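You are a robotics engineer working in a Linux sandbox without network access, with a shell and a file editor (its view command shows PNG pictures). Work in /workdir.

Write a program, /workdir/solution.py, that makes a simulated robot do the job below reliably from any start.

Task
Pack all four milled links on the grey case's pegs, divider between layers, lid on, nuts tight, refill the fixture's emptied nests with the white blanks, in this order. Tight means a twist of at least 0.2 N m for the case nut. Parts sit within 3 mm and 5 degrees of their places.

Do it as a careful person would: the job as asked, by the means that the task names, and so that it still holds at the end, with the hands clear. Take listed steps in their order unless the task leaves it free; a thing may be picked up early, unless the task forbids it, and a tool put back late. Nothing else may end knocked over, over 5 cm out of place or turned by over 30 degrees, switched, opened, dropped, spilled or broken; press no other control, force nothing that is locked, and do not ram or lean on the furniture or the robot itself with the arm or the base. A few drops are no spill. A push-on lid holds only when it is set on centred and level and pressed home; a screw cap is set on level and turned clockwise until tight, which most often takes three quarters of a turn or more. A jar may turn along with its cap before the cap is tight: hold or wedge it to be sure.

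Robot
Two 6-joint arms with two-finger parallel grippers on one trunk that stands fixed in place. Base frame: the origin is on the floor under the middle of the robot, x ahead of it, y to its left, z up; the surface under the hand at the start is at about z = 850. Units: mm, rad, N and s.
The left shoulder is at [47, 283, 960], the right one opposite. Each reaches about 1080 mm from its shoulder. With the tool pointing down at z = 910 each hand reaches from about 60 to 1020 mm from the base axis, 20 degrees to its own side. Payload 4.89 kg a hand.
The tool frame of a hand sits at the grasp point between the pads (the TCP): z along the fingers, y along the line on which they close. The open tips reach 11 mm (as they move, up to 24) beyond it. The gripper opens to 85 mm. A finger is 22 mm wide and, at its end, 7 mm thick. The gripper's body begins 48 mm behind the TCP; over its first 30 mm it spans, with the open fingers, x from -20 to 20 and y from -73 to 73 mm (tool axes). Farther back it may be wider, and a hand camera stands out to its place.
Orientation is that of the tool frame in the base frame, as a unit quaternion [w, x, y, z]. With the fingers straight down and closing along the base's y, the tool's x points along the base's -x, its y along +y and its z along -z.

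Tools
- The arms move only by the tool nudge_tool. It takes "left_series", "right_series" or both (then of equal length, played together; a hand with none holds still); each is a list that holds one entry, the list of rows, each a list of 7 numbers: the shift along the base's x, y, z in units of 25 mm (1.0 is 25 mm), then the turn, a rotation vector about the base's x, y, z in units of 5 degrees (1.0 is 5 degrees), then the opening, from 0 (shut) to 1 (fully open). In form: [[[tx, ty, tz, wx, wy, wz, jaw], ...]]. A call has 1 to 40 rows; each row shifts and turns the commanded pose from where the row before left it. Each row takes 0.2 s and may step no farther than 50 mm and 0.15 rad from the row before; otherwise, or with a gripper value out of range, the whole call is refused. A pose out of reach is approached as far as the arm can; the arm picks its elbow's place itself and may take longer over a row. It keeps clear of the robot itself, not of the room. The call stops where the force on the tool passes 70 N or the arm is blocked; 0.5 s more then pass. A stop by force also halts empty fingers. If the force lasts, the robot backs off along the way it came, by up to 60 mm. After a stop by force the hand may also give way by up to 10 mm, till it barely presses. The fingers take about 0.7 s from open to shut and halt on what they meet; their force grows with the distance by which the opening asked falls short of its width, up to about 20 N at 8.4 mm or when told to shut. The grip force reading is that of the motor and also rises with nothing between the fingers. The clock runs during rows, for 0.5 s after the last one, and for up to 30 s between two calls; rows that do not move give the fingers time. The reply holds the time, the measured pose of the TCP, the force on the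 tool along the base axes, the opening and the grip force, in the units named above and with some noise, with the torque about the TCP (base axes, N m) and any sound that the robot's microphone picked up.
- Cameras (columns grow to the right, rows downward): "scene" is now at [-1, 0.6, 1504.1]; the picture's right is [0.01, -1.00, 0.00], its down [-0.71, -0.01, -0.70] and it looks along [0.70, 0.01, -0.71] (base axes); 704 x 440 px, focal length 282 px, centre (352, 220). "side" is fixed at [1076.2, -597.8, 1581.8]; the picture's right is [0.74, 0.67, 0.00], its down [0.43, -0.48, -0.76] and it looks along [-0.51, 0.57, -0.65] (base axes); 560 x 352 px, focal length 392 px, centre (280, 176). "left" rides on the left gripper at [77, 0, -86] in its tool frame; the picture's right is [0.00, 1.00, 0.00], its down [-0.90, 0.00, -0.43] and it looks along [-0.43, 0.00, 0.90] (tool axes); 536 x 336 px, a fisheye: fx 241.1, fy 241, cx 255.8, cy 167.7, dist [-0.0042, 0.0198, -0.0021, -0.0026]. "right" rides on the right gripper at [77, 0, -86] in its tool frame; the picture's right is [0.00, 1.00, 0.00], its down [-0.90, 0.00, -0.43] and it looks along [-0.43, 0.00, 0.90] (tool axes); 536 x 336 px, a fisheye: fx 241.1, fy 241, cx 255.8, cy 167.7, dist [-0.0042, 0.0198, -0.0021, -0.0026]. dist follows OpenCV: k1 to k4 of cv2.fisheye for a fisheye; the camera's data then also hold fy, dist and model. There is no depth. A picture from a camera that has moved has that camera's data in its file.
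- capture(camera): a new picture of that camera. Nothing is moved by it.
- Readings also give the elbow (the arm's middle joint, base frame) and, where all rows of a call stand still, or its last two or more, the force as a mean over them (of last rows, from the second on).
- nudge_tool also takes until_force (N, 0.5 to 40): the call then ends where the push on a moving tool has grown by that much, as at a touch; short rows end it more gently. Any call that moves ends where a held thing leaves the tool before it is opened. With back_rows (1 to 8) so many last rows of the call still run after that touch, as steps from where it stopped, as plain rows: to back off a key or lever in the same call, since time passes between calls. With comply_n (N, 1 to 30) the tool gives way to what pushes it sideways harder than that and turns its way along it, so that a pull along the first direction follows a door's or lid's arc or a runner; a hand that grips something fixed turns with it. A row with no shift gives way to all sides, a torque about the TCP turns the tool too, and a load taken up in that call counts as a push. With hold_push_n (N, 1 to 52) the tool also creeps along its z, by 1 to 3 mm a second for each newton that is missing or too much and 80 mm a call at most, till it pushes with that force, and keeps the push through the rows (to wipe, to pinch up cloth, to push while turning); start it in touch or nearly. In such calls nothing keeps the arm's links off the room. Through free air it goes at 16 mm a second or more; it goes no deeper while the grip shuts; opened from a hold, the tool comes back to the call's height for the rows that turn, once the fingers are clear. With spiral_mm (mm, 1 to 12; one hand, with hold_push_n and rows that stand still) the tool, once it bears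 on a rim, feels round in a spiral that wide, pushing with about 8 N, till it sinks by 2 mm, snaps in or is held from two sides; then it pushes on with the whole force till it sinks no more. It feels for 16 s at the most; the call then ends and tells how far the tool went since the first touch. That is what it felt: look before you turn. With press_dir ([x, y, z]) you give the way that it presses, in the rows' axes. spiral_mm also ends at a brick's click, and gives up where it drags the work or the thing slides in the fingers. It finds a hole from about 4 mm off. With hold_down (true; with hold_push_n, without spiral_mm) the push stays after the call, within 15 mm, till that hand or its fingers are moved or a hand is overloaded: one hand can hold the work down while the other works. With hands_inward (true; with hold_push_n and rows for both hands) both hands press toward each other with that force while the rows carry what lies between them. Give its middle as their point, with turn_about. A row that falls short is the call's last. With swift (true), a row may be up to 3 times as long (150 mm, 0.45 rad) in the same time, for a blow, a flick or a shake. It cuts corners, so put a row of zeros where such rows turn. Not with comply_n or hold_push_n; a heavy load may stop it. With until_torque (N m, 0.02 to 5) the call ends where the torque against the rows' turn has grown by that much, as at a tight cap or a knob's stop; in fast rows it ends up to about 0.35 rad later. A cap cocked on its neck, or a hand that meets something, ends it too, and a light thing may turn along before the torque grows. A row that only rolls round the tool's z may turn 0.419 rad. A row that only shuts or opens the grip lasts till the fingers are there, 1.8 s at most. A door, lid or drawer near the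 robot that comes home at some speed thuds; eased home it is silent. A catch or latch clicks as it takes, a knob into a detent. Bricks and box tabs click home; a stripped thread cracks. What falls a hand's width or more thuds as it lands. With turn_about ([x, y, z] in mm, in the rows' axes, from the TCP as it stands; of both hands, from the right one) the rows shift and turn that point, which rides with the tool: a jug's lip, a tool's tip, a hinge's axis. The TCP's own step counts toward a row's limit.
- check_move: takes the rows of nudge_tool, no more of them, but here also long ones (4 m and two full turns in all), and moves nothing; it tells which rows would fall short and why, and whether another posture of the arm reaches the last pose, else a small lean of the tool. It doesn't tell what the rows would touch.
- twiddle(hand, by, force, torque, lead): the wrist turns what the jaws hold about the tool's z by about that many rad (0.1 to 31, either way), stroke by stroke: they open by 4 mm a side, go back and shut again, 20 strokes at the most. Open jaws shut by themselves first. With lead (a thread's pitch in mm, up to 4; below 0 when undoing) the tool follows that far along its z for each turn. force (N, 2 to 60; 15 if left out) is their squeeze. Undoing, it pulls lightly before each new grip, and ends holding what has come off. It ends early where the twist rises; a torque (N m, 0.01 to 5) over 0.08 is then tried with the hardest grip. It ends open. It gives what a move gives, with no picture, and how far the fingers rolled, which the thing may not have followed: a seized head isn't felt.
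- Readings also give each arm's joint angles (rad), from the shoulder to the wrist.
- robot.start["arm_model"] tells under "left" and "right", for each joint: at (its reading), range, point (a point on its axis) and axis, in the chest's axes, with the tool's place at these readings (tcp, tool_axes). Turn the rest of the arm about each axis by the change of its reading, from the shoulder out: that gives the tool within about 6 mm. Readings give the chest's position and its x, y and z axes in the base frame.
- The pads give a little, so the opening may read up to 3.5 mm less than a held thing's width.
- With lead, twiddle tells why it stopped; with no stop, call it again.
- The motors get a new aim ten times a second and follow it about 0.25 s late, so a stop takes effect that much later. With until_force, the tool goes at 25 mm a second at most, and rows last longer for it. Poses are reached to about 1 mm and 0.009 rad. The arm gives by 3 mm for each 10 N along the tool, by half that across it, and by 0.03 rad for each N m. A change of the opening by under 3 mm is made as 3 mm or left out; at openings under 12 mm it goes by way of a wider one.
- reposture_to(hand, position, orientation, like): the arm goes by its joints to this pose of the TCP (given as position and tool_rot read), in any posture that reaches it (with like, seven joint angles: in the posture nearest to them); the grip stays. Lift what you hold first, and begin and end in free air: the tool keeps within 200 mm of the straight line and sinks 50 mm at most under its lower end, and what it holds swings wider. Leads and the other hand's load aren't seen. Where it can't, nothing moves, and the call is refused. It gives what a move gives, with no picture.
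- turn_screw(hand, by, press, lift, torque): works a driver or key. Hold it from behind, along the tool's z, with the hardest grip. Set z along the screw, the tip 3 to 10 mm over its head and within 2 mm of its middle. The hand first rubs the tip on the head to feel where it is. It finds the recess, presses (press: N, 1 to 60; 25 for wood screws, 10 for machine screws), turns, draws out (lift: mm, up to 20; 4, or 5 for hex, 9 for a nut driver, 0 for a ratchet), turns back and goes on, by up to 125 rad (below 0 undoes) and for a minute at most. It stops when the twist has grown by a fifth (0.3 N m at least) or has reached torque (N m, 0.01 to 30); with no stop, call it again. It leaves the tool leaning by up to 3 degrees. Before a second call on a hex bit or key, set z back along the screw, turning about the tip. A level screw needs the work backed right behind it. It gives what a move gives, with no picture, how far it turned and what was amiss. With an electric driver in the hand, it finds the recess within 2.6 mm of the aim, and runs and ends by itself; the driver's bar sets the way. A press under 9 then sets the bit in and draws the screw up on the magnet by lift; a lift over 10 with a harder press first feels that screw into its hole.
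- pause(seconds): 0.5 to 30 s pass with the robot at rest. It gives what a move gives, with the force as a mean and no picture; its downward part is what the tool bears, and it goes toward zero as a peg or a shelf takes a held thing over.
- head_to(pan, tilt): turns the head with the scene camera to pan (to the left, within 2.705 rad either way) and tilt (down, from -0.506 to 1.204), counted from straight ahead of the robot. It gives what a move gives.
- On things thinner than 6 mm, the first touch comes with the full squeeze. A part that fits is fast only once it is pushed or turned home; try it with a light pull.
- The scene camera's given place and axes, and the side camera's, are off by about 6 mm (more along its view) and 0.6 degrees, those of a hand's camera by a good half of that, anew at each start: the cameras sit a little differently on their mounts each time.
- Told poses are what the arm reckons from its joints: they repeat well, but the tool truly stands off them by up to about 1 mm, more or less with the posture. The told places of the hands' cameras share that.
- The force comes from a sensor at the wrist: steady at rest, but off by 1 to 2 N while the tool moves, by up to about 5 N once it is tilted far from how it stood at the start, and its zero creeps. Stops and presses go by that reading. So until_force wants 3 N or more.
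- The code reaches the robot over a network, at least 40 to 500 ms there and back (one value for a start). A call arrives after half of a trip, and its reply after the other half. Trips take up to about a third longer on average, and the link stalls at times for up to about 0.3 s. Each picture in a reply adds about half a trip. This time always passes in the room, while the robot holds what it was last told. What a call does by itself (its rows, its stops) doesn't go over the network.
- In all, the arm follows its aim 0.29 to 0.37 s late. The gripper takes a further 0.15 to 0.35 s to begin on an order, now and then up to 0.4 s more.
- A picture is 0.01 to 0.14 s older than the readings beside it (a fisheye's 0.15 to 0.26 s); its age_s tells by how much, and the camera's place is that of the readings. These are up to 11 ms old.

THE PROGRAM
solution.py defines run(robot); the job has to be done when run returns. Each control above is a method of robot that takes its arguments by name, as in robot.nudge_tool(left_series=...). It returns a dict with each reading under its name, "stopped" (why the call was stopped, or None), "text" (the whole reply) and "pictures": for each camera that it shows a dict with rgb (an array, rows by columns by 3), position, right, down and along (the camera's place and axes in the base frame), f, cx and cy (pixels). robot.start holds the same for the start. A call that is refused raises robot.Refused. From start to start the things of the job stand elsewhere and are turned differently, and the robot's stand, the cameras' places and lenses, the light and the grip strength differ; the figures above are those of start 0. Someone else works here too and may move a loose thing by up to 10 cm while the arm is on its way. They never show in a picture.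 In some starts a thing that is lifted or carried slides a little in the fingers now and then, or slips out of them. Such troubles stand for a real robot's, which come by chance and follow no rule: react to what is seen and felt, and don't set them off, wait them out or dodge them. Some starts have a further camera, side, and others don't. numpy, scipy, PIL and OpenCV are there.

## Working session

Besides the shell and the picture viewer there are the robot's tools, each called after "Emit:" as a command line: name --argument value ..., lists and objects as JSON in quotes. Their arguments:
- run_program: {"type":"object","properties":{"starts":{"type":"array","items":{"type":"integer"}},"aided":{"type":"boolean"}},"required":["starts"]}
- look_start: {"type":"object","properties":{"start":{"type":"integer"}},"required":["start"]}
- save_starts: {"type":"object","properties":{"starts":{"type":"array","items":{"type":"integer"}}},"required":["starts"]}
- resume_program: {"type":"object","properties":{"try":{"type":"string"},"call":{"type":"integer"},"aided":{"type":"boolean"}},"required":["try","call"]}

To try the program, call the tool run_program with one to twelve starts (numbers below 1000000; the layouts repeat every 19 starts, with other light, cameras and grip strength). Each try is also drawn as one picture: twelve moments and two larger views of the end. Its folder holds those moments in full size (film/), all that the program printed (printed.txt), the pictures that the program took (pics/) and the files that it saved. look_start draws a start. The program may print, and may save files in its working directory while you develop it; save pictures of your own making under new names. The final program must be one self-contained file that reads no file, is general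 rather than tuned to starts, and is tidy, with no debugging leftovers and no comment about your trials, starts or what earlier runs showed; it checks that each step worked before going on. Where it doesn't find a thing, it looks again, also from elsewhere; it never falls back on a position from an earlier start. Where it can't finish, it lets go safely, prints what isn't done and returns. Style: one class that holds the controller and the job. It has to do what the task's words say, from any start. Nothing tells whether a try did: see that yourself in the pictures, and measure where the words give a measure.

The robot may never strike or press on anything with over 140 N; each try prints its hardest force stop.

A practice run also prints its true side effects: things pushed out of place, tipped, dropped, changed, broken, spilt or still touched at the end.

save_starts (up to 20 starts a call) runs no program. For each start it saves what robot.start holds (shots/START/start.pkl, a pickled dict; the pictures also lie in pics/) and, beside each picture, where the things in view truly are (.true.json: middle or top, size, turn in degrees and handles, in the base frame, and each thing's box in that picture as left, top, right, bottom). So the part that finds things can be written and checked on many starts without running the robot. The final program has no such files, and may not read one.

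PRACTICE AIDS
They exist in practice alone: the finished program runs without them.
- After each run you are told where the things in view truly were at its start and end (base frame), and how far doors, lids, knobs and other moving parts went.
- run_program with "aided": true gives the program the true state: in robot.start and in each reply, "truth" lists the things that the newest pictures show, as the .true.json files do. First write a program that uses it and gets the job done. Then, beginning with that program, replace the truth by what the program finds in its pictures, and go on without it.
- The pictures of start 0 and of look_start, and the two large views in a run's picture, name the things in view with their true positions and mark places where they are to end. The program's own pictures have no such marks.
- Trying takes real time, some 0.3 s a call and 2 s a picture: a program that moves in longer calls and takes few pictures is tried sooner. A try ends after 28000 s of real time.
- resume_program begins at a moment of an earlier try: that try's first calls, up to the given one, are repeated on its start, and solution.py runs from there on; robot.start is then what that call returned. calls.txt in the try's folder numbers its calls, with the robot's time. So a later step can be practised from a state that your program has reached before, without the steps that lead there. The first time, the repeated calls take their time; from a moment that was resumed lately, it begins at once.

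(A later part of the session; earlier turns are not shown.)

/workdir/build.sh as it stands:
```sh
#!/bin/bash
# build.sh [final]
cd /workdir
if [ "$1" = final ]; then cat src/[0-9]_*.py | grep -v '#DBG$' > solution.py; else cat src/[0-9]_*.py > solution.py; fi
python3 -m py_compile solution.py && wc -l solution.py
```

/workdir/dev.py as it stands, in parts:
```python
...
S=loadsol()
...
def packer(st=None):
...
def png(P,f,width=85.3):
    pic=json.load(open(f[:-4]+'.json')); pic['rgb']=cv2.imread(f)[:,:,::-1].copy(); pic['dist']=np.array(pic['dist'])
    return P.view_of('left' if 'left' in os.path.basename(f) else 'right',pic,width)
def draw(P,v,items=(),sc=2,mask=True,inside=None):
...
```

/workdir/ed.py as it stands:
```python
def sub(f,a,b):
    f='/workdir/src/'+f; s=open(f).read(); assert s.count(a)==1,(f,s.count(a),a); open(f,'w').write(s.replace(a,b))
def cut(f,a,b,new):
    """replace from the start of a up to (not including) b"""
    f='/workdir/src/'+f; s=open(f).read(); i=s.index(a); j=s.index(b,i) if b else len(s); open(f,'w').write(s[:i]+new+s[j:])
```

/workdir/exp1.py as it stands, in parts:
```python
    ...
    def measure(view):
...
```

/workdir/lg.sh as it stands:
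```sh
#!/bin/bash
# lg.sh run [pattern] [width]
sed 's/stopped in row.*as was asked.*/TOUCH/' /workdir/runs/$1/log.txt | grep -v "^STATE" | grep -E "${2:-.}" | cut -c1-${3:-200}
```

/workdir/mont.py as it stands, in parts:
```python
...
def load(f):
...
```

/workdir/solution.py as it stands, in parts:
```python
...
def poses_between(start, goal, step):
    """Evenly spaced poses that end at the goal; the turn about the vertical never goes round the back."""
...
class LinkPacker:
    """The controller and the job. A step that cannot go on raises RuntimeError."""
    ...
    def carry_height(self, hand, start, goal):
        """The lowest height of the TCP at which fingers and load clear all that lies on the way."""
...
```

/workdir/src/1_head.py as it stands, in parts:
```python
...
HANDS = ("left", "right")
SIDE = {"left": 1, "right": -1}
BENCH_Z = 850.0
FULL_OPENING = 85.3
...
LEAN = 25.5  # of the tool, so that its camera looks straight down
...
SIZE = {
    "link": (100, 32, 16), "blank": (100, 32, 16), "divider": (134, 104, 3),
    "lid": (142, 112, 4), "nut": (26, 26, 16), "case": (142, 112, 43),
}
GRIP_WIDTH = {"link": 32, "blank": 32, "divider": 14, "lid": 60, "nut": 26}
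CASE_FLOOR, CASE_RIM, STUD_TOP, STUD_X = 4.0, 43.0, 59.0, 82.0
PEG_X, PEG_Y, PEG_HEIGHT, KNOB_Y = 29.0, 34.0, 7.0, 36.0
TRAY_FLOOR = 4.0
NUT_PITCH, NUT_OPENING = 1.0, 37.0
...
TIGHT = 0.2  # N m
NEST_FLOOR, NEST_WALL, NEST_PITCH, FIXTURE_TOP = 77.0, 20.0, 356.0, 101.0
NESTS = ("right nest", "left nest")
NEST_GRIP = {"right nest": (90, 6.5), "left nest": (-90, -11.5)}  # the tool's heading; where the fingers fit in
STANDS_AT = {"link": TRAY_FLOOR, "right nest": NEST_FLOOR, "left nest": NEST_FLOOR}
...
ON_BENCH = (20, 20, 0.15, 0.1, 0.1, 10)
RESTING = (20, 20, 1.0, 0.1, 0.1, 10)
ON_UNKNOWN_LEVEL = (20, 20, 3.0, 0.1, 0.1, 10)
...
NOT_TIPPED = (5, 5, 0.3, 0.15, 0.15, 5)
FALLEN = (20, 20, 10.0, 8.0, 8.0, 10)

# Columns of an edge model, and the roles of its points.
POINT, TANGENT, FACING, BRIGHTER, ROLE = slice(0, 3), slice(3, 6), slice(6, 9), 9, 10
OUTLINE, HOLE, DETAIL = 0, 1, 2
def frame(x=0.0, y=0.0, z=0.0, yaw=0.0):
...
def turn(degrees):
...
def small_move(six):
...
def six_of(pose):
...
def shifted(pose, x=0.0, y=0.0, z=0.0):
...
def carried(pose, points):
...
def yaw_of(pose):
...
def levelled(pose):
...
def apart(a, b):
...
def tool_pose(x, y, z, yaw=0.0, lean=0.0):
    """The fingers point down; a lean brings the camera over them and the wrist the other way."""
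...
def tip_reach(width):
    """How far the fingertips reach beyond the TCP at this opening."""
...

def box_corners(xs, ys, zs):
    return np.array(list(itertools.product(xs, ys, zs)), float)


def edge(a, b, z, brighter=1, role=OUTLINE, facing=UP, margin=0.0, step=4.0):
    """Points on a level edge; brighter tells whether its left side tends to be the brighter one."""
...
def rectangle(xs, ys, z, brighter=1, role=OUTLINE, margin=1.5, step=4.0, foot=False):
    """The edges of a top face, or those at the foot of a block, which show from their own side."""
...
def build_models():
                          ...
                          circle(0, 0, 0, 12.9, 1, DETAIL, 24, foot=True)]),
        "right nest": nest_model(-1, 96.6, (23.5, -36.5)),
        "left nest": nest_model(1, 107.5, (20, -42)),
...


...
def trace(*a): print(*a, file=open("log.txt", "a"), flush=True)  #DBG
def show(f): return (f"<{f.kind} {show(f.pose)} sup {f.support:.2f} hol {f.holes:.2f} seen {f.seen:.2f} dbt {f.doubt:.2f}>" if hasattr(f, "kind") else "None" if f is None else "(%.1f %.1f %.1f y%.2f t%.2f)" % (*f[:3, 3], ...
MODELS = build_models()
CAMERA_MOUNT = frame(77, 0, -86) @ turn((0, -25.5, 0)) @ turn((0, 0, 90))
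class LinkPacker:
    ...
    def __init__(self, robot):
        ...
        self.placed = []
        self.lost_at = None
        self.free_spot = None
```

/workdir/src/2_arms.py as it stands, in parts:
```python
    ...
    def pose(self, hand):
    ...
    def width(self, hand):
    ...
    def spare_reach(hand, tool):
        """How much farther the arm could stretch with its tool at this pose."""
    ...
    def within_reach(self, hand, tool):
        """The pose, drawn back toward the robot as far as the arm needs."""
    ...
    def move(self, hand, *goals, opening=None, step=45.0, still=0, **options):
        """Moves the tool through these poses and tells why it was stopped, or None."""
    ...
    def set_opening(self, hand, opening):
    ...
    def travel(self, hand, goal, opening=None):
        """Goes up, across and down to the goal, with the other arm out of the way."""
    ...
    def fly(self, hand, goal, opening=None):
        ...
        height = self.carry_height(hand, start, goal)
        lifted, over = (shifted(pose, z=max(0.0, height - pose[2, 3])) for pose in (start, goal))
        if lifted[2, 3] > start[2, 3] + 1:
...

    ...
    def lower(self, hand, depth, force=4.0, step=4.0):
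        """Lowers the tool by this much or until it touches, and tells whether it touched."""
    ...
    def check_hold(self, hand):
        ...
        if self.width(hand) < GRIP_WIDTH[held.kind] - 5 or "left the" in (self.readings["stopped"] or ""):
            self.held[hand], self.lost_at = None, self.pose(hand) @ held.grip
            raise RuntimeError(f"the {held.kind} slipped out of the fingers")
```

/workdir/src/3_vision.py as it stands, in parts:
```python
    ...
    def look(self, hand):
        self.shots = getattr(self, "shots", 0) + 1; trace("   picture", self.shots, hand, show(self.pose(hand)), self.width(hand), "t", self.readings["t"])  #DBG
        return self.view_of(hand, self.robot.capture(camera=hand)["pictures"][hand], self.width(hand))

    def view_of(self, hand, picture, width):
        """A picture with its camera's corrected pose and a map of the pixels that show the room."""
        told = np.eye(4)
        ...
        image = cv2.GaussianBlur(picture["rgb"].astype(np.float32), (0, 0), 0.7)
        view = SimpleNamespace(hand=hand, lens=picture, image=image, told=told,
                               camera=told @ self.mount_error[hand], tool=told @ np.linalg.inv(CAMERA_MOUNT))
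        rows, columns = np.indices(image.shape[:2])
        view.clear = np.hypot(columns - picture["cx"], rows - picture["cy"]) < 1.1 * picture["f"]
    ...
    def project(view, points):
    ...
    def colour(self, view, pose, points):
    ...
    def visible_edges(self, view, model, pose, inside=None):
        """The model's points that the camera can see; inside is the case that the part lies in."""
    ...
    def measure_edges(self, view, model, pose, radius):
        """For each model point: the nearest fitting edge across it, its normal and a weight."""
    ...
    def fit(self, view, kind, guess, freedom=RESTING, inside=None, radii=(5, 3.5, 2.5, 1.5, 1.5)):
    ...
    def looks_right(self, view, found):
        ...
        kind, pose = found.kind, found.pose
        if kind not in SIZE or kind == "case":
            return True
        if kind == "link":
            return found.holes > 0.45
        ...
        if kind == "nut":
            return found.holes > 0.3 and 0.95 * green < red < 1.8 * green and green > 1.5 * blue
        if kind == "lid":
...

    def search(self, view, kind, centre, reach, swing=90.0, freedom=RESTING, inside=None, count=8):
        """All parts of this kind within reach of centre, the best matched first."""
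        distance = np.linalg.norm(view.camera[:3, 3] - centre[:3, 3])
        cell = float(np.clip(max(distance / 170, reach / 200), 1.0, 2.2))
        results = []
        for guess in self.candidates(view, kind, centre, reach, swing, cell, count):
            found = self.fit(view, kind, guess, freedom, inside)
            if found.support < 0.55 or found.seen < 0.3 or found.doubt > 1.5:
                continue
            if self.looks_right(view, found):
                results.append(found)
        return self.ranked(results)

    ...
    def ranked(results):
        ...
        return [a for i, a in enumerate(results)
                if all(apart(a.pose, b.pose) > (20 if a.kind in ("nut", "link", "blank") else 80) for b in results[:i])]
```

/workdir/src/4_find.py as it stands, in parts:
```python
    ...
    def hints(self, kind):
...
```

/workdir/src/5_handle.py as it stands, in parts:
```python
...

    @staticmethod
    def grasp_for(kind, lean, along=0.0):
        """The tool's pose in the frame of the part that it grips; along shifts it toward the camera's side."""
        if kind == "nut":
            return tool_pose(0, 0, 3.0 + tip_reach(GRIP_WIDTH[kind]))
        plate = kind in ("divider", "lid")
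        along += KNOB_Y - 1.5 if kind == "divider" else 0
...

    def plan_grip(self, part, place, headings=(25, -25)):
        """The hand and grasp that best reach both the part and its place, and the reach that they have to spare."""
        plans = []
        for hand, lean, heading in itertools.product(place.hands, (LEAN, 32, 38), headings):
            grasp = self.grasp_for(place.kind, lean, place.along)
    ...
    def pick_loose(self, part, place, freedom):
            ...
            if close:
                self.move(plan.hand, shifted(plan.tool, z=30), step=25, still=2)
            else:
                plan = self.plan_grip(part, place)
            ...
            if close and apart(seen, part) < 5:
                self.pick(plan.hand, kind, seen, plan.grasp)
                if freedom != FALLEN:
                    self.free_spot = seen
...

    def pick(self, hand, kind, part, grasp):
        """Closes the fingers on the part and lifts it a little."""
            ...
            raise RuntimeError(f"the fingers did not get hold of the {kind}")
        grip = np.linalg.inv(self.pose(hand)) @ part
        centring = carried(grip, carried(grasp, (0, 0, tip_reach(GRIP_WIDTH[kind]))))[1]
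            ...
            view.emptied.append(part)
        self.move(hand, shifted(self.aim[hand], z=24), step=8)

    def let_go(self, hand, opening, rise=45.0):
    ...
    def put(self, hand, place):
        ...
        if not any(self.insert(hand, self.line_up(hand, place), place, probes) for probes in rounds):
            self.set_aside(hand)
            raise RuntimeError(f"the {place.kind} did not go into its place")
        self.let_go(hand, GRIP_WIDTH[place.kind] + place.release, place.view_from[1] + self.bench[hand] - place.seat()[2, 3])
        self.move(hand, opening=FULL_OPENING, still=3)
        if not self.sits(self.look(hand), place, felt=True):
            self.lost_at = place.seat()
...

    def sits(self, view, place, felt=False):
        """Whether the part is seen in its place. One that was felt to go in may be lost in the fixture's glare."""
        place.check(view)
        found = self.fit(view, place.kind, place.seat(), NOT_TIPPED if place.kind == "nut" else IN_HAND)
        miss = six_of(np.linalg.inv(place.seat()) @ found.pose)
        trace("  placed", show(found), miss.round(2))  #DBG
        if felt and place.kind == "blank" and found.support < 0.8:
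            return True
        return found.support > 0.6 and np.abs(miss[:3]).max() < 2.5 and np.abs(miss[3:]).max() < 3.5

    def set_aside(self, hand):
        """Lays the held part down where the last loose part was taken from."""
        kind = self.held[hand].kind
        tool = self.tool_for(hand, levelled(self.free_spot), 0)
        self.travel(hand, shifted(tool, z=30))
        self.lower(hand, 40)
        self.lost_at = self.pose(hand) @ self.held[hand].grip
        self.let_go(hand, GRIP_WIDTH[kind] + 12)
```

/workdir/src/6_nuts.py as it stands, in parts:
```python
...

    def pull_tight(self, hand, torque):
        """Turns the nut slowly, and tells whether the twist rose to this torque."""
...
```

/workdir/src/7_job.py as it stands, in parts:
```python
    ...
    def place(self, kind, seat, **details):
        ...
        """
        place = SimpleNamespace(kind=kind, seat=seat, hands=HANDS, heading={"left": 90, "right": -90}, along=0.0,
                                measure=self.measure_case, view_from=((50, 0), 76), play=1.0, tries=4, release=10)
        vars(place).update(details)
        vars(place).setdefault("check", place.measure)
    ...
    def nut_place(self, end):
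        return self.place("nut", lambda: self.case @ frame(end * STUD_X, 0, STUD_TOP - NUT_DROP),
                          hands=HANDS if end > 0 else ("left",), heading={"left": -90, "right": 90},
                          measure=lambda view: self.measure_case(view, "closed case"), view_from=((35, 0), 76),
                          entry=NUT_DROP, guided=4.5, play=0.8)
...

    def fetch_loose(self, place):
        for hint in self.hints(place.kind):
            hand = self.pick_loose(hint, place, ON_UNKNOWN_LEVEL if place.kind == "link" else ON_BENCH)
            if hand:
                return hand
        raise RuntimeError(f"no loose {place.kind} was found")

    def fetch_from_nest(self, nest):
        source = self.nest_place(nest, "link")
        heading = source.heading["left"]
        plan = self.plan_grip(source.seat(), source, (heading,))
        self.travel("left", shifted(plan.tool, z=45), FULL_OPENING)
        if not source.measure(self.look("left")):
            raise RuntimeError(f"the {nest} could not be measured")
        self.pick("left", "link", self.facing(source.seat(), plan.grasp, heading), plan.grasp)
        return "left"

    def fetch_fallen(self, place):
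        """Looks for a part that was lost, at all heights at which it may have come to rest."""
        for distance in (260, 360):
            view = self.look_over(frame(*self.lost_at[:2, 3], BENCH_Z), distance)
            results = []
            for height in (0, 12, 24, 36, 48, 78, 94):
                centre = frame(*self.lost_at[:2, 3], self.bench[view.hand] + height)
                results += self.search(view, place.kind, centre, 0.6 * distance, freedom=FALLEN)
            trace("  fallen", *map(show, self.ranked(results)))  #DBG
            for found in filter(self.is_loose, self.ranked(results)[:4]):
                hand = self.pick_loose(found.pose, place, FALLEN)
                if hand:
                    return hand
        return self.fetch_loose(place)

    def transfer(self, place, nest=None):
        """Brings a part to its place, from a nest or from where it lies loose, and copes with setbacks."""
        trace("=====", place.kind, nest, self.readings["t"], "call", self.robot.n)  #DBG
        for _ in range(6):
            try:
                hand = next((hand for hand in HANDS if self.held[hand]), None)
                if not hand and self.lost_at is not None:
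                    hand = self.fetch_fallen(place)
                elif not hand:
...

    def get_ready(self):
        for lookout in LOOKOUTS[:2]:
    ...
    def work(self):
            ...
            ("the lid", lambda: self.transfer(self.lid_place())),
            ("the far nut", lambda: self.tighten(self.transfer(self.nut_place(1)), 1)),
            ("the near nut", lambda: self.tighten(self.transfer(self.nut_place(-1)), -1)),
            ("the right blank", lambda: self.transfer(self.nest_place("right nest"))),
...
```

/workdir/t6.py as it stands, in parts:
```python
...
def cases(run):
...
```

```bash
cd /workdir && cat > t7.py <<'EOF'
import sys,re; from dev import *; import t6
from scipy import optimize
def calviews(run):
    P=packer(); fs=sorted(f for f in glob.glob(f'runs/{run}/pics/*.png') if not f.split('/')[-1].startswith('000'))
    vs=[]
    for l in open(f'runs/{run}/log.txt'):
        m=re.match(r'   picture (\d+) (\w+) \(.*\) (\S+) t',l)
        if m: n,w=int(m[1]),float(m[3])
        m=re.match(r'  calibration view <(\w+) \((\S+) (\S+) (\S+) y(\S+) t',l)
        if m:
            v=png(P,fs[n-1],w); T=S.frame(*map(float,m.groups()[1:5])); T=P.fit(v,m[1],T,(20,20,5,1,1,10)).pose
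            if vs and abs(S.six_of(np.linalg.inv(vs[-1][1])@T)[5])>90: T=T@S.frame(yaw=180)
            vs.append((v,T))
        if l.startswith('calibrate'): yield P,l.split()[1],l.split()[2],vs[-6:]; vs=[]
def lens(v,e): return {**v.lens0,'f':v.lens0['f']*(1+e/100),'fy':v.lens0['fy']*(1+e/100)}
def cal(P,kind,views,sf,sb):
    first=S.levelled(views[0][1]); ms=[]
    for v,T in views:
        if not hasattr(v,'lens0'): v.lens0=v.lens
        v.lens=v.lens0; v.camera=v.told
        M=P.visible_edges(v,S.MODELS[kind][S.MODELS[kind][:,10]!=2],T); ms.append((v,M,P.measure_edges(v,M,T,1.5)))
    def res(x):
        t=[x[:6]/(3,3,6,.4,.4,.4),[x[10]/sf,x[11]/sb]]; part=S.shifted(first,*x[6:9])@S.frame(yaw=x[9])
        for v,M,(f,n,w) in ms:
            v.camera=v.told@S.small_move(x[:6]); v.lens=lens(v,x[10])
            t.append((np.sum((P.project(v,S.carried(part,M[:,:3]))-f)*n,1)-x[11]*M[:,9])*np.sqrt(w)/.4)
        return np.concatenate(t)
    r=optimize.least_squares(res,np.zeros(12),loss='soft_l1'); return r.x,first[2,3]+r.x[8],np.percentile(abs(r.fun),80)
if __name__=='__main__':
  for run in sorted(os.path.basename(x) for x in glob.glob('runs/012_*')):
    cs=list(t6.cases(run))
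    for P,h,kind,views in calviews(run):
        for sf,sb in ((1e-3,1e-3),(3,1e-3),(3,1)):
            x,z,m=cal(P,kind,views,sf,sb); o=[]
            for _,v,k,T in cs:
                if v.hand!=h: continue
                if not hasattr(v,'lens0'): v.lens0=v.lens
                v.camera=v.told@S.small_move(x[:6]); v.lens=lens(v,x[10]); f=P.fit(v,k,T,S.IN_HAND); o.append(f'{k[:3]}{S.six_of(np.linalg.inv(T)@f.pose)[2]:+.1f}')
            print(run[9:],h[0],f'dz {x[2]:.1f} f {x[10]:.2f}% b {x[11]:.2f} bench {z:.1f} m {m:.2f}',' '.join(o[:6]))
EOF
python3 t7.py
```

```text
1 r dz -10.5 f 0.00% b 0.00 bench 850.2 m 0.96 lin+1.4 lin+0.6 lid+2.2 nut+0.5
1 r dz -11.3 f 0.31% b 0.00 bench 850.2 m 0.94 lin+1.7 lin+1.0 lid+2.4 nut+1.1
1 r dz -11.9 f 0.36% b 0.19 bench 850.2 m 0.77 lin+2.2 lin+1.5 lid+3.0 nut+1.7
1 l dz 2.1 f 0.00% b 0.00 bench 850.1 m 0.82 div-0.6 lin-0.5 lin-1.3 nut-0.6 bla-0.4 bla-0.9
1 l dz 1.8 f 0.11% b 0.00 bench 850.0 m 0.81 div-0.5 lin-0.4 lin-1.1 nut-0.5 bla-0.3 bla-0.8
1 l dz 1.1 f 0.11% b 0.27 bench 850.0 m 0.65 div+0.3 lin+0.3 lin-0.4 nut-0.3 bla+0.4 bla-0.1
15 r dz 4.5 f -0.00% b 0.00 bench 849.3 m 0.80 lin-1.5 lin-1.0 div-3.6 lid-0.6 nut-0.6
15 r dz 4.6 f -0.04% b 0.00 bench 849.3 m 0.80 lin-1.5 lin-1.1 div-3.6 lid-0.6 nut-0.5
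15 r dz 3.8 f 0.06% b 0.24 bench 849.2 m 0.54 lin-0.9 lin-0.4 div-3.1 lid-0.0 nut+0.3
15 l dz 0.7 f 0.00% b 0.00 bench 849.9 m 0.67 lin-0.5 lin-5.0 nut-1.1 bla-0.8 bla-1.0
15 l dz 0.2 f 0.22% b 0.00 bench 849.9 m 0.68 lin-0.3 lin-4.7 nut-0.9 bla-0.5 bla-0.7
15 l dz -0.2 f 0.22% b 0.16 bench 849.9 m 0.61 lin+0.1 lin-4.3 nut-0.6 bla-0.1 bla-0.3
21 r dz 7.5 f -0.00% b -0.00 bench 849.3 m 0.54 lin-0.8 lin-1.0 lid-0.1 nut-0.5
21 r dz 7.9 f -0.14% b -0.00 bench 849.3 m 0.54 lin-1.0 lin-1.1 lid-0.2 nut-0.5
21 r dz 8.0 f -0.17% b -0.05 bench 849.3 m 0.52 lin-1.2 lin-1.3 lid-0.3 nut-0.6
21 l dz -3.9 f 0.00% b -0.00 bench 849.4 m 0.60 div-0.3 lin-0.4 lin-0.9 nut-1.3 bla-1.0 bla-1.3
21 l dz -5.1 f 0.47% b -0.00 bench 849.3 m 0.58 div+0.0 lin+0.1 lin-0.4 nut-1.0 bla-0.5 bla-0.8
21 l dz -4.9 f 0.48% b -0.07 bench 849.3 m 0.56 div-0.1 lin-0.1 lin-0.6 nut-1.0 bla-0.7 bla-0.9
3 r dz 4.6 f 0.00% b -0.00 bench 849.9 m 0.55 lin-2.1 lin-3.8 div-3.1 lid-0.5 nut-4.7
3 r dz 3.7 f 0.36% b -0.00 bench 849.9 m 0.53 lin-1.7 lin-3.4 div-2.7 lid-0.2 nut-5.7
3 r dz 3.7 f 0.36% b -0.00 bench 849.9 m 0.53 lin-1.7 lin-3.4 div-2.8 lid-0.2 nut-4.4
3 l dz -11.7 f 0.00% b 0.00 bench 850.2 m 0.88 lin+2.2 lin+3.3 nut+0.7 bla+3.4 bla+2.2 bla+5.8
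3 l dz -12.5 f 0.34% b 0.00 bench 850.2 m 0.85 lin+2.6 lin+3.7 nut+1.3 bla+3.7 bla+2.5 bla+6.1
3 l dz -13.3 f 0.37% b 0.28 bench 850.2 m 0.72 lin+3.4 lin+4.4 nut+1.9 bla+4.4 bla+3.1 bla+6.8
6 r dz 0.6 f -0.00% b 0.00 bench 850.3 m 0.91 lin-1.1 lin-2.7 lid-0.8
6 r dz 0.7 f -0.04% b 0.00 bench 850.3 m 0.91 lin-1.2 lin-2.8 lid-0.8
6 r dz 0.1 f 0.03% b 0.21 bench 850.3 m 0.73 lin-0.6 lin-2.3 lid-0.3
6 l dz -4.9 f 0.00% b 0.00 bench 849.2 m 0.68 div-0.5 lin-0.8 lin-3.9
6 l dz -5.9 f 0.42% b 0.00 bench 849.1 m 0.67 div-0.1 lin-0.4 lin-3.5
6 l dz -6.8 f 0.42% b 0.32 bench 849.1 m 0.54 div+0.8 lin+0.5 lin-2.6
8 r dz 5.2 f 0.00% b 0.00 bench 848.9 m 0.62 lin-1.3 lin-0.9 div-0.2 lin-0.6 lid-0.5 nut-0.5
8 r dz 5.1 f 0.04% b 0.00 bench 848.9 m 0.61 lin-1.2 lin-0.8 div-0.2 lin-0.6 lid-0.4 nut-0.5
8 r dz 4.8 f 0.07% b 0.08 bench 848.9 m 0.58 lin-1.1 lin-0.6 div+0.1 lin-0.4 lid-0.2 nut-0.2
8 l dz 8.1 f 0.00% b 0.00 bench 850.1 m 0.61 lin-3.6 nut-1.0 bla-1.1 bla-3.4
8 l dz 6.9 f 0.53% b 0.00 bench 850.0 m 0.59 lin-5.4 nut-0.7 bla-0.5 bla-2.8
8 l dz 6.8 f 0.53% b 0.01 bench 850.0 m 0.59 lin-5.4 nut-0.6 bla-0.5 bla-2.8
```

```bash
cd /workdir && cat > t8.py <<'EOF'
from dev import *
for s in range(19):
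    st=pickle.load(open(f'shots/{s}/start.pkl','rb')); P=packer(st); o=[]
    for h in S.HANDS:
        v=P.view_of(h,st['pictures'][h],85); o.append(str(S.six_of(np.linalg.inv(P.pose(h)@S.CAMERA_MOUNT)@v.told).round(1))+f" f{v.lens['f']:.0f}")
    print(s,*o)
EOF
python3 t8.py
```

```text
0 [ 0.1  0.7 -0.5 -0.   0.  -0.1] f241 [-0.7  0.  -0.7  0.   0.1 -0. ] f241
1 [ 0.2  0.8 -0.5  0.1  0.   0. ] f241 [ 0.1  0.6  2.4  0.1 -0.   0. ] f241
2 [-0.1  0.1 -0.4  0.  -0.1 -0. ] f241 [ 0.7  0.3 -0.2  0.  -0.1 -0.1] f241
3 [ 0.   0.3  3.8 -0.1 -0.  -0. ] f241 [ 0.1  0.8  0.  -0.1 -0.1  0. ] f241
4 [-0.1  0.8 -0.4  0.   0.  -0.1] f241 [-0.8  0.4 -0.3 -0.  -0.  -0.1] f241
5 [ 0.1  0.6 -0.2  0.   0.1  0.1] f241 [-0.4  0.5  0.1 -0.   0.1  0. ] f241
6 [ 0.4  0.5 -0.5 -0.1 -0.   0. ] f241 [ 0.5 -0.1 -0.2 -0.1 -0.   0. ] f241
7 [ 0.1  0.6 -0.3 -0.1  0.1  0. ] f241 [-0.1  1.2 -0.1  0.   0.  -0. ] f241
8 [-0.1  0.8 -0.4 -0.   0.1 -0.1] f241 [-0.4  0.7 -0.2 -0.   0.  -0. ] f241
9 [ 0.3  0.8 -0.3  0.  -0.   0. ] f241 [-0.5  1.  -0.4  0.   0.  -0.1] f241
10 [ 0.1  0.3 -0.5 -0.  -0.   0.1] f241 [-0.4  0.9 -0.3  0.1  0.   0.1] f241
11 [ 0.3  0.6 -0.2  0.  -0.1  0.1] f241 [-0.4  0.5 -0.4  0.  -0.1  0.1] f241
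12 [-0.1  1.  -0.5  0.   0.1  0. ] f241 [-0.6  0.5  0.5  0.   0.1  0. ] f241
13 [ 0.1  0.3  2.7 -0.1  0.  -0.1] f241 [-0.3 -0.2 -0.4 -0.1  0.1 -0.1] f241
14 [ 0.4  0.7 -0.5  0.  -0.1 -0. ] f241 [-0.1  0.9 -0.1  0.  -0.  -0. ] f241
15 [ 0.1  0.1 -0.4  0.1 -0.  -0.1] f241 [ 0.6  0.6 -0.6  0.1 -0.  -0.1] f241
16 [ 0.   0.6 -0.3  0.   0.  -0.1] f241 [-0.2  0.8 -0.2  0.1 -0.  -0. ] f241
17 [ 0.2  0.5 -0.4 -0.   0.  -0.1] f241 [-0.6  0.9 -0.5  0.   0.   0. ] f241
18 [-0.3  0.   0.   0.1  0.  -0. ] f241 [ 0.1  0.3 -0.4  0.1  0.  -0. ] f241
```

```bash
cd /workdir && python3 - <<'EOF'
from dev import *
P=packer()
for x,y in ((837,25),(837,-25),(837,-125),(837,-175),(787,-25),(845,25)):
    print(x,y,[(h,[round(P.spare_reach(h,S.tool_pose(x,y,z,-90))) for z in (925,955,975,995)]) for h in S.HANDS])
EOF
./lg.sh 012_start3 "move (left|right)" 150 | grep -v TOUCH | tail -8
```

```text
837 25 [('left', [28, 19, 13, 7]), ('right', [5, -3, -9, -16])]
837 -25 [('left', [5, -3, -9, -16]), ('right', [28, 19, 13, 7])]
837 -125 [('left', [-48, -56, -61, -67]), ('right', [67, 59, 52, 45])]
837 -175 [('left', [-77, -84, -90, -96]), ('right', [83, 74, 68, 61])]
787 -25 [('left', [47, 38, 32, 25]), ('right', [71, 62, 56, 49])]
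845 25 [('left', [21, 13, 6, 0]), ('right', [-2, -10, -16, -23])]
   move right (807.4 -457.0 952.9 y-87.09 t25.43) -> (807.1 -456.7 953.4 y-87.13 t25.34) [-0.4, 0.1, -0.6] 0.0 stopped in row 2 (right hand): the held
   move right (840.2 -126.6 927.1 y90.07 t3.33) -> (840.2 -126.4 932.5 y90.08 t3.24) [-0.7, -0.6, 4.2] 25.1 
   move right (840.2 -126.4 956.3 y90.08 t3.26) -> (840.0 -126.5 953.3 y90.08 t3.24) [0.2, -0.5, -1.1] 35.7 
   move left (700.9 -4.7 1001.8 y89.97 t42.46) -> (701.1 -4.5 996.3 y90.03 t42.02) [-0.9, 0.0, 0.1] 0.0 
   move right (817.2 -247.5 1002.0 y-89.86 t42.20) -> (816.6 -247.7 995.9 y-89.91 t41.74) [-2.2, -0.7, -1.5] 0.0 
```

```bash
cd /workdir && python3 - <<'EOF'
from ed import *
# measured tool pose for each view
cut('3_vision.py','        return self.view_of(hand, self.robot.capture','        """A picture with','''        self.readings.update(self.robot.capture(camera=hand))
        return self.view_of(hand, self.readings["pictures"][hand], self.pose(hand), self.width(hand))

    def view_of(self, hand, picture, tool, width):
''')
sub('3_vision.py','''        view = SimpleNamespace(hand=hand, lens=picture, image=image, told=told,
                               camera=told @ self.mount_error[hand], tool=told @ np.linalg.inv(CAMERA_MOUNT))
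''','''        view = SimpleNamespace(hand=hand, lens=picture, image=image, tool=tool, told=told,
                               camera=told @ self.mount_error[hand])
''')
sub('2_arms.py','lifted, over = (shifted(pose, z=max(0.0, height - pose[2, 3])) for pose in (start, goal))',
 'lifted, over = (self.within_reach(hand, shifted(pose, z=max(0.0, height - pose[2, 3]))) for pose in (start, goal))')
sub('7_job.py','''hands=HANDS if end > 0 else ("left",), heading={"left": -90, "right": 90},
''','''hands=HANDS if end > 0 else ("left",),
''')

# parts on edge
sub('1_head.py','''"nut": (26, 26, 16), "case": (142, 112, 43),
}
GRIP_WIDTH = {"link": 32, "blank": 32, "divider": 14, "lid": 60, "nut": 26}
''','''"nut": (26, 26, 16), "case": (142, 112, 43),
}
GRIP_WIDTH = {"link": 32, "blank": 32, "divider": 14, "lid": 60, "nut": 26, "bar on edge": 16, "nut on edge": 16}
ON_EDGE = {"link": "bar on edge", "blank": "bar on edge", "nut": "nut on edge"}  # how a fallen part may stand
UPRIGHT_GRIP = {"nut": 3.0, "bar on edge": 18.0, "nut on edge": 9.0}  # height of the fingertips on the part
''')
sub('1_head.py','''        "right nest": nest_model''','''        "bar on edge": np.vstack([rectangle((-50, 50), (-8, 8), 32, step=3.0),
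                                  rectangle((-50, 50), (-8, 8), 0, 0, DETAIL, step=6.0, foot=True)]),
        "nut on edge": np.vstack([edge((13 * s, -8 * s), (13 * s, 8 * s), 14, margin=1.5, step=1.5) for s in (1, -1)]
                                 + [edge((8 * s, 8 * s), (-8 * s, 8 * s), 24, step=1.5) for s in (1, -1)]),
        "right nest": nest_model''')
sub('5_handle.py','''        if kind == "nut":
            return tool_pose(0, 0, 3.0 + tip_reach(GRIP_WIDTH[kind]))
''','''        if kind in UPRIGHT_GRIP:
            return tool_pose(-along, 0, UPRIGHT_GRIP[kind] + tip_reach(GRIP_WIDTH[kind]))
''')
cut('3_vision.py','    def search(','    @staticmethod\n    def ranked','''    def search(self, view, kind, centre, reach, swing=90.0, freedom=RESTING, inside=None, count=8):
        """All parts of this kind within reach of centre, the best matched first."""
        distance = np.linalg.norm(view.camera[:3, 3] - centre[:3, 3])
        cell = float(np.clip(max(distance / 170, reach / 200), 1.0, 2.2))
        guesses = self.candidates(view, kind, centre, reach, swing, cell, count)
        if freedom == FALLEN:
            guesses += [centre] + [guess @ turn(tip) for guess in guesses[:3] for tip in TIPS]
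        results = [self.fit(view, kind, guess, freedom, inside) for guess in guesses]
        return self.ranked(found for found in results if found.support > 0.55 and found.seen > 0.3
                           and found.doubt < 1.5 and self.looks_right(view, found))

''')
sub('1_head.py','FALLEN = (20, 20, 10.0, 8.0, 8.0, 10)\n','FALLEN = (20, 20, 10.0, 8.0, 8.0, 10)\nTIPS = ((20, 0, 0), (-20, 0, 0), (0, 20, 0), (0, -20, 0))  # further first guesses for a part that has fallen\n')
sub('3_vision.py','''        if kind not in SIZE or kind == "case":
            return True
''','''        if kind == "nut on edge":
            top = self.colour(view, pose, box_corners((-6, -3, 0, 3, 6), (-4, 0, 4), (25,)))
            return top is not None and is_brass(top)
        if kind not in SIZE or kind == "case":
            return True
''')
sub('3_vision.py','found.holes > 0.3 and 0.95 * green < red < 1.8 * green and green > 1.5 * blue','found.holes > 0.3 and is_brass(top)')
sub('1_head.py','def box_corners(','''def is_brass(colour):
    red, green, blue = colour
    return 0.95 * green < red < 1.8 * green and green > 1.5 * blue


def box_corners(''')
sub('3_vision.py','''if all(apart(a.pose, b.pose) > (20 if a.kind in ("nut", "link", "blank") else 80) for b in results[:i])]''',
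'''if all(apart(a.pose, b.pose) > (80 if a.kind in LARGE else 20) for b in results[:i])]''')
sub('1_head.py','NEST_GRIP =','LARGE = ("divider", "lid", "case", "closed case", *NESTS)\nNEST_GRIP =')

# picking
sub('5_handle.py','def plan_grip(self, part, place, headings=(25, -25)):','def plan_grip(self, part, place):')
sub('5_handle.py','(LEAN, 32, 38), headings):','(LEAN, 32, 38), place.pick_headings):')
sub('5_handle.py','''                self.move(plan.hand, shifted(plan.tool, z=30), step=25, still=2)
''','''                if self.move(plan.hand, shifted(plan.tool, z=30), step=5.0, still=1, until_force=6):
                    self.move(plan.hand, shifted(self.aim[plan.hand], z=15), still=2)
''')
sub('5_handle.py','''                self.pick(plan.hand, kind, seen, plan.grasp)
''','''                self.pick(plan.hand, kind, seen, plan.grasp, 9.0 if freedom == FALLEN else 5.0)
''')
cut('5_handle.py','    def pick(self','        grip = np.linalg.inv(self.pose','''    def pick(self, hand, kind, part, grasp, leeway=5.0):
        """Closes the fingers on the part, at most leeway higher than planned, and lifts it a little."""
        tool, opening = part @ grasp, GRIP_WIDTH[kind] + 12
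        over = shifted(tool, z=max(28, self.aim[hand][2, 3] - tool[2, 3]))
        self.move(hand, over, opening=opening, step=20, still=2)
        self.lower(hand, over[2, 3] - tool[2, 3], force=5.0, step=5.0)
        short = self.pose(hand)[2, 3] - tool[2, 3]
        if short < leeway:
            self.set_opening(hand, 0)
        trace("  grip", hand, kind, show(tool), "short", round(short, 1), "width", self.width(hand), self.readings[hand + "_grasp_force"], self.readings[hand + "_wrist_force"])  #DBG
        if short >= leeway or not -4 < self.width(hand) - GRIP_WIDTH[kind] < 2.5:
            self.let_go(hand, opening)
            raise RuntimeError(f"the fingers did not get hold of the {kind}")
''')
sub('5_handle.py','''        self.move(hand, shifted(self.aim[hand], z=24), step=8)
''','''        if self.move(hand, shifted(self.aim[hand], z=24), step=5.0, until_force=12):
            self.lost_at = part
            self.let_go(hand, opening)
            raise RuntimeError(f"the {kind} did not come free")
''')
sub('5_handle.py','''        return found.support > 0.6 and np.abs(miss[:3]).max() < 2.5 and np.abs(miss[3:]).max() < 3.5
''','''        return found.support > 0.6 and np.abs(miss[:2]).max() < 2.5 and miss[2] < 3 and np.abs(miss[3:]).max() < 3.5
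''')
sub('5_handle.py','''        if not self.sits(self.look(hand), place, felt=True):''','''        if not self.sits(self.look(hand), place):''')
sub('5_handle.py','def sits(self, view, place, felt=False):','def sits(self, view, place):')
sub('5_handle.py','''in its place. One that was felt to go in may be lost in the fixture's glare."""''','''in its place. A white blank, felt to go in, may be lost in the fixture's glare."""''')
sub('5_handle.py','if felt and place.kind','if place.kind')
cut('5_handle.py','    def set_aside(',None,'''    def set_aside(self, hand):
        """Lays the held part down where the last loose one was taken from; one on edge so that it tips flat."""
        kind, seat = self.held[hand].kind, levelled(self.free_spot)
        tool = self.tool_for(hand, seat, 0)
        if kind in ON_EDGE.values():
            part = tool @ self.held[hand].grip
            tool = part @ frame(z=6) @ turn((42, 0, 0)) @ np.linalg.inv(part) @ tool
        self.travel(hand, shifted(tool, z=35))
        self.lower(hand, 50)
        self.held[hand], self.laid_at = None, seat
        self.set_opening(hand, GRIP_WIDTH[kind] + 10)
        self.move(hand, self.aim[hand] @ frame(z=-40), step=10)

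    def novelty(self, found):
        """How much better a match is than in the first pictures; what stood there all along has none."""
        before = [self.fit(view, found.kind, found.pose, (2, 2, 4, 2, 2, 2)) for view in self.overviews[:4]
                  if all(apart(found.pose, pose) > 12 for pose in view.emptied)]
        return found.support - max([0.5] + [fit.support for fit in before if fit.seen > 0.6])

    def fallen_parts(self, kind):
        """Yields what may be the lost part, at all heights and in all postures in which it can come to rest."""
        for x, y, distance in ((0, 0, 260), (0, 0, 360), (-100, 0, 300), (0, 150, 300), (0, -150, 300), (-220, 0, 360)):
            middle = frame(*self.lost_at[:2, 3] + (x, y), BENCH_Z)
            view, results = self.look_over(middle, distance), []
            for posture, height in itertools.product({kind, ON_EDGE.get(kind, kind)}, (0, 14, 28, 46, 78, 96)):
                results += self.search(view, posture, shifted(middle, z=height), 0.6 * distance, freedom=FALLEN)
            results = [found for found in results if found.support > 0.75 and self.is_loose(found)
                       and -8 < found.pose[2, 3] - BENCH_Z < FIXTURE_TOP + 15]
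            results = [(self.novelty(found), found) for found in self.ranked(results)]
            trace("  fallen", *[f"{show(f)} new {n:.2f}" for n, f in results])  #DBG
            yield from (found for new, found in sorted(results, key=lambda result: -result[0])[:2] if new > 0.1)

    def rescue(self, kind, attempt):
        """Takes a lost part from wherever it lies, by another grip at each attempt, and lays it flat again."""
        for found in self.fallen_parts(kind):
            place = self.place(found.kind, lambda: levelled(self.free_spot), heading={"left": 0, "right": 0})
            place.pick_headings = ((25, -25), (90,), (-90,))[attempt % 3]
            if kind in ("link", "blank"):
                place.along = (0, 25, -25, 12)[attempt % 4]
            for nest in NESTS:
                if apart(found.pose, self.nests[nest]) < 12 and attempt % 2 == 0:
                    place.hands, place.pick_headings, place.along = ("left",), NEST_GRIP[nest][:1], NEST_GRIP[nest][1]
            hand = self.pick_loose(found.pose, place, FALLEN)
            if hand:
                self.set_aside(hand)
                return
        raise RuntimeError(f"the lost {kind} was not found")
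''')
sub('2_arms.py','self.held[hand], self.lost_at = None, self.pose(hand) @ held.grip','self.held[hand], self.lost_at = None, self.pose(hand) @ held.grip')
sub('1_head.py','''        self.lost_at = None
        self.free_spot = None
''','''        self.free_spot = None  # where the last loose part was taken from
        self.lost_at = None  # where the part at hand went astray
        self.laid_at = None  # where it was laid down again
''')
sub('7_job.py','''along=0.0,
''','''along=0.0,
                                pick_headings=(25, -25),
''')
cut('7_job.py','    def fetch_loose(','    def get_ready','''    def fetch_loose(self, place):
        for hint in itertools.chain([] if self.laid_at is None else [self.laid_at], self.hints(place.kind)):
            hand = self.pick_loose(hint, place, ON_UNKNOWN_LEVEL if place.kind == "link" else ON_BENCH)
            if hand:
                return hand
        raise RuntimeError(f"no loose {place.kind} was found")

    def fetch_from_nest(self, nest):
        source = self.nest_place(nest, "link")
        heading = source.heading["left"]
        source.pick_headings = (heading,)
        plan = self.plan_grip(source.seat(), source)
        self.travel("left", shifted(plan.tool, z=45), FULL_OPENING)
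        if not source.measure(self.look("left")):
            raise RuntimeError(f"the {nest} could not be measured")
        self.pick("left", "link", self.facing(source.seat(), plan.grasp, heading), plan.grasp)
        return "left"

    def transfer(self, place, nest=None):
        """Brings a part to its place, from a nest or from where it lies loose, and copes with setbacks."""
        trace("=====", place.kind, nest, self.readings["t"], "call", self.robot.n)  #DBG
        self.laid_at, rescues = None, itertools.count()
        for _ in range(9):
            try:
                hand = next((hand for hand in HANDS if self.held[hand]), None)
                if hand:
                    self.set_aside(hand)
                if self.lost_at is not None:
                    self.rescue(place.kind, next(rescues))
                hand = self.fetch_from_nest(nest) if nest and self.laid_at is None else self.fetch_loose(place)
                self.put(hand, place)
                self.placed.append((place.kind, place.seat()))
                return hand
            except RuntimeError as setback:
                print(f"Setback: {setback}.")
                trace("!!!!! SETBACK", setback, "call", self.robot.n, show(self.lost_at))  #DBG
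        raise RuntimeError(f"the {place.kind} could not be brought to its place")

    def fasten(self, end):
        """Sets a nut on this end's stud and tightens it."""
        place = self.nut_place(end)
        hand = self.transfer(place)
        for _ in range(4):
            try:
                tight = self.tighten(hand, end)
                height = self.nut_height(hand, end)
            except RuntimeError as setback:
                print(f"Setback: {setback}.")
                trace("!!!!! SETBACK", setback, "call", self.robot.n)  #DBG
                continue
            if tight and (height is None or height < 2):
                return
            if height is None:
                _, self.lost_at = self.placed.pop()
                hand = self.transfer(place)
        raise RuntimeError("a nut did not get tight")

''')
sub('5_handle.py','''            self.set_aside(hand)
            raise RuntimeError(f"the {place.kind} did not go''','''            raise RuntimeError(f"the {place.kind} did not go''')
sub('7_job.py','self.tighten(self.transfer(self.nut_place(1)), 1)','self.fasten(1)')
sub('7_job.py','self.tighten(self.transfer(self.nut_place(-1)), -1)','self.fasten(-1)')
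cut('6_nuts.py','    def pull_tight(',None,'''    def pull_tight(self, hand):
        """Turns the nut slowly up to a safe margin over the twist asked, or as far as the fingers hold."""
        for torque in (1.7 * TIGHT, 1.7 * TIGHT, 1.2 * TIGHT, 1.05 * TIGHT):
            self.roll(hand, yaw_of(self.aim[hand]) - 40.5, NUT_OPENING)
            self.set_opening(hand, 0)
            trace("  try torque", round(torque, 2))  #DBG
            if "torque" in (self.roll(hand, 48, 0, step=1.25, until_torque=torque) or ""):
                return True
        return False

    def tighten(self, hand, end):
        """Runs down and tightens the nut on this end's stud while the other hand holds the case."""
        other, seat = HANDS[hand == "left"], self.case @ frame(end * STUD_X, 0, CASE_RIM + 4)
        self.travel(hand, shifted(tool_pose(*seat[:3, 3], 90 * SIDE[hand]), z=60), NUT_OPENING)
        self.lower(hand, 60 - 3.5 - tip_reach(GRIP_WIDTH["nut"]), step=5.0)
        try:
            self.hold_case(other, end)
            return self.run_down(hand) and self.pull_tight(hand)
        finally:
            self.let_go(hand, NUT_OPENING)
            self.release_case(other)

    def nut_height(self, hand, end):
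        """How high over the lid the nut is seen on this end's stud; None where it is not seen there."""
        self.travel(hand, shifted(tool_pose(*carried(self.case, (end * STUD_X, 0, 105)), 90 * SIDE[hand])), FULL_OPENING)
        view = self.look(hand)
        self.measure_case(view, "closed case")
        seat = self.case @ frame(end * STUD_X, 0, CASE_RIM + 4)
        found = max((self.fit(view, "nut", shifted(seat, z=z), (0.3, 0.3, 5, 0.1, 0.1, 1)) for z in (0, 5)),
                    key=lambda fit: fit.support)
        trace("  tight nut", show(found), six_of(np.linalg.inv(seat) @ found.pose).round(2))  #DBG
        return found.pose[2, 3] - seat[2, 3] if found.support > 0.55 else None
''')
sub('6_nuts.py','shifted(tool_pose(*carried(self.case, (end * STUD_X, 0, 105)), 90 * SIDE[hand]))','tool_pose(*carried(self.case, (end * STUD_X, 0, 105)), 90 * SIDE[hand])')
s=open('/workdir/dev.py').read()
s=s.replace("return P.view_of('left' if 'left' in os.path.basename(f) else 'right',pic,width)","told=np.eye(4); told[:3,:3]=np.array([pic['right'],pic['down'],pic['along']]).T; told[:3,3]=pic['position']\n    return P.view_of('left' if 'left' in os.path.basename(f) else 'right',pic,told@np.linalg.inv(S.CAMERA_MOUNT@S.frame(0,.6,-.4)),width)")
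open('/workdir/dev.py','w').write(s)
EOF
./build.sh; grep -n "readings\[\"stopped\"\]" src/*.py | cut -c1-140
```

```text
1214 solution.py
src/2_arms.py:38:            if self.readings["stopped"]:
src/2_arms.py:40:        stopped = self.readings["stopped"]
src/2_arms.py:100:        if self.width(hand) < GRIP_WIDTH[held.kind] - 5 or "left the" in (self.readings["stopped"] or ""):
src/6_nuts.py:13:        stopped = self.readings["stopped"]
```

```bash
cd /workdir && cat > exp3.py <<'EOF'

_fly, _transfer = LinkPacker.fly, LinkPacker.transfer
def transfer(self, place, nest=None):
    if not hasattr(self, "rng"): self.rng = np.random.default_rng(int(abs(self.robot.start["left_position"][0]) * 10) + SEED)
    self.drop = self.rng.random() < 0.75
    return _transfer(self, place, nest)
def fly(self, hand, goal, opening=None):
    if not (self.held[hand] and getattr(self, "drop", False)): return _fly(self, hand, goal, opening)
    self.drop = False; start = self.aim[hand]; height = self.carry_height(hand, start, goal)
    lifted, over = (self.within_reach(hand, shifted(pose, z=max(0.0, height - pose[2, 3]))) for pose in (start, goal))
    self.move(hand, lifted)
    way = [self.within_reach(hand, p) for p in poses_between(self.aim[hand], over, 44.0)]
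    k = int(self.rng.integers(0, len(way) + 1)); held = self.held[hand]; self.held[hand] = None
    poses = [self.aim[hand]] + way[:k + 3] + [way[min(k + 2, len(way) - 1)]] * 3
    rows = [[*map(float, np.r_[(b - a)[:3, 3] / 25, six_of(b @ np.linalg.inv(a))[3:] / 5]), 0.0 if i < k else min(1.0, (GRIP_WIDTH[held.kind] + 14) / 85)] for i, (a, b) in enumerate(zip(poses, poses[1:]))]
    self.readings.update(self.robot.nudge_tool(**{hand + "_series": [rows[:40]]})); self.aim[hand] = self.pose(hand); self.jaw[hand] = rows[-1][6]
    self.lost_at = self.pose(hand) @ held.grip
    self.move(hand, still=5)
    r = self.robot.capture(camera=hand)
    self.shots += 1
    trace("DROPPED", held.kind, k, len(way), show(self.lost_at), [(t["centre"], t.get("yaw"), t.get("tilt")) for t in r.get("truth", []) if held.kind in t["name"] and "case" != t["name"][-4:] and "alum" not in t["name"] and np.hypot(*(t["centre"] - self.lost_at[:3, 3])[:2]) < 200])
    raise RuntimeError("test drop")
LinkPacker.fly, LinkPacker.transfer = fly, transfer
EOF
./build.sh; (echo "SEED=1"; cat exp3.py) >> solution.py; python3 -m py_compile solution.py
```

```text
1214 solution.py
```

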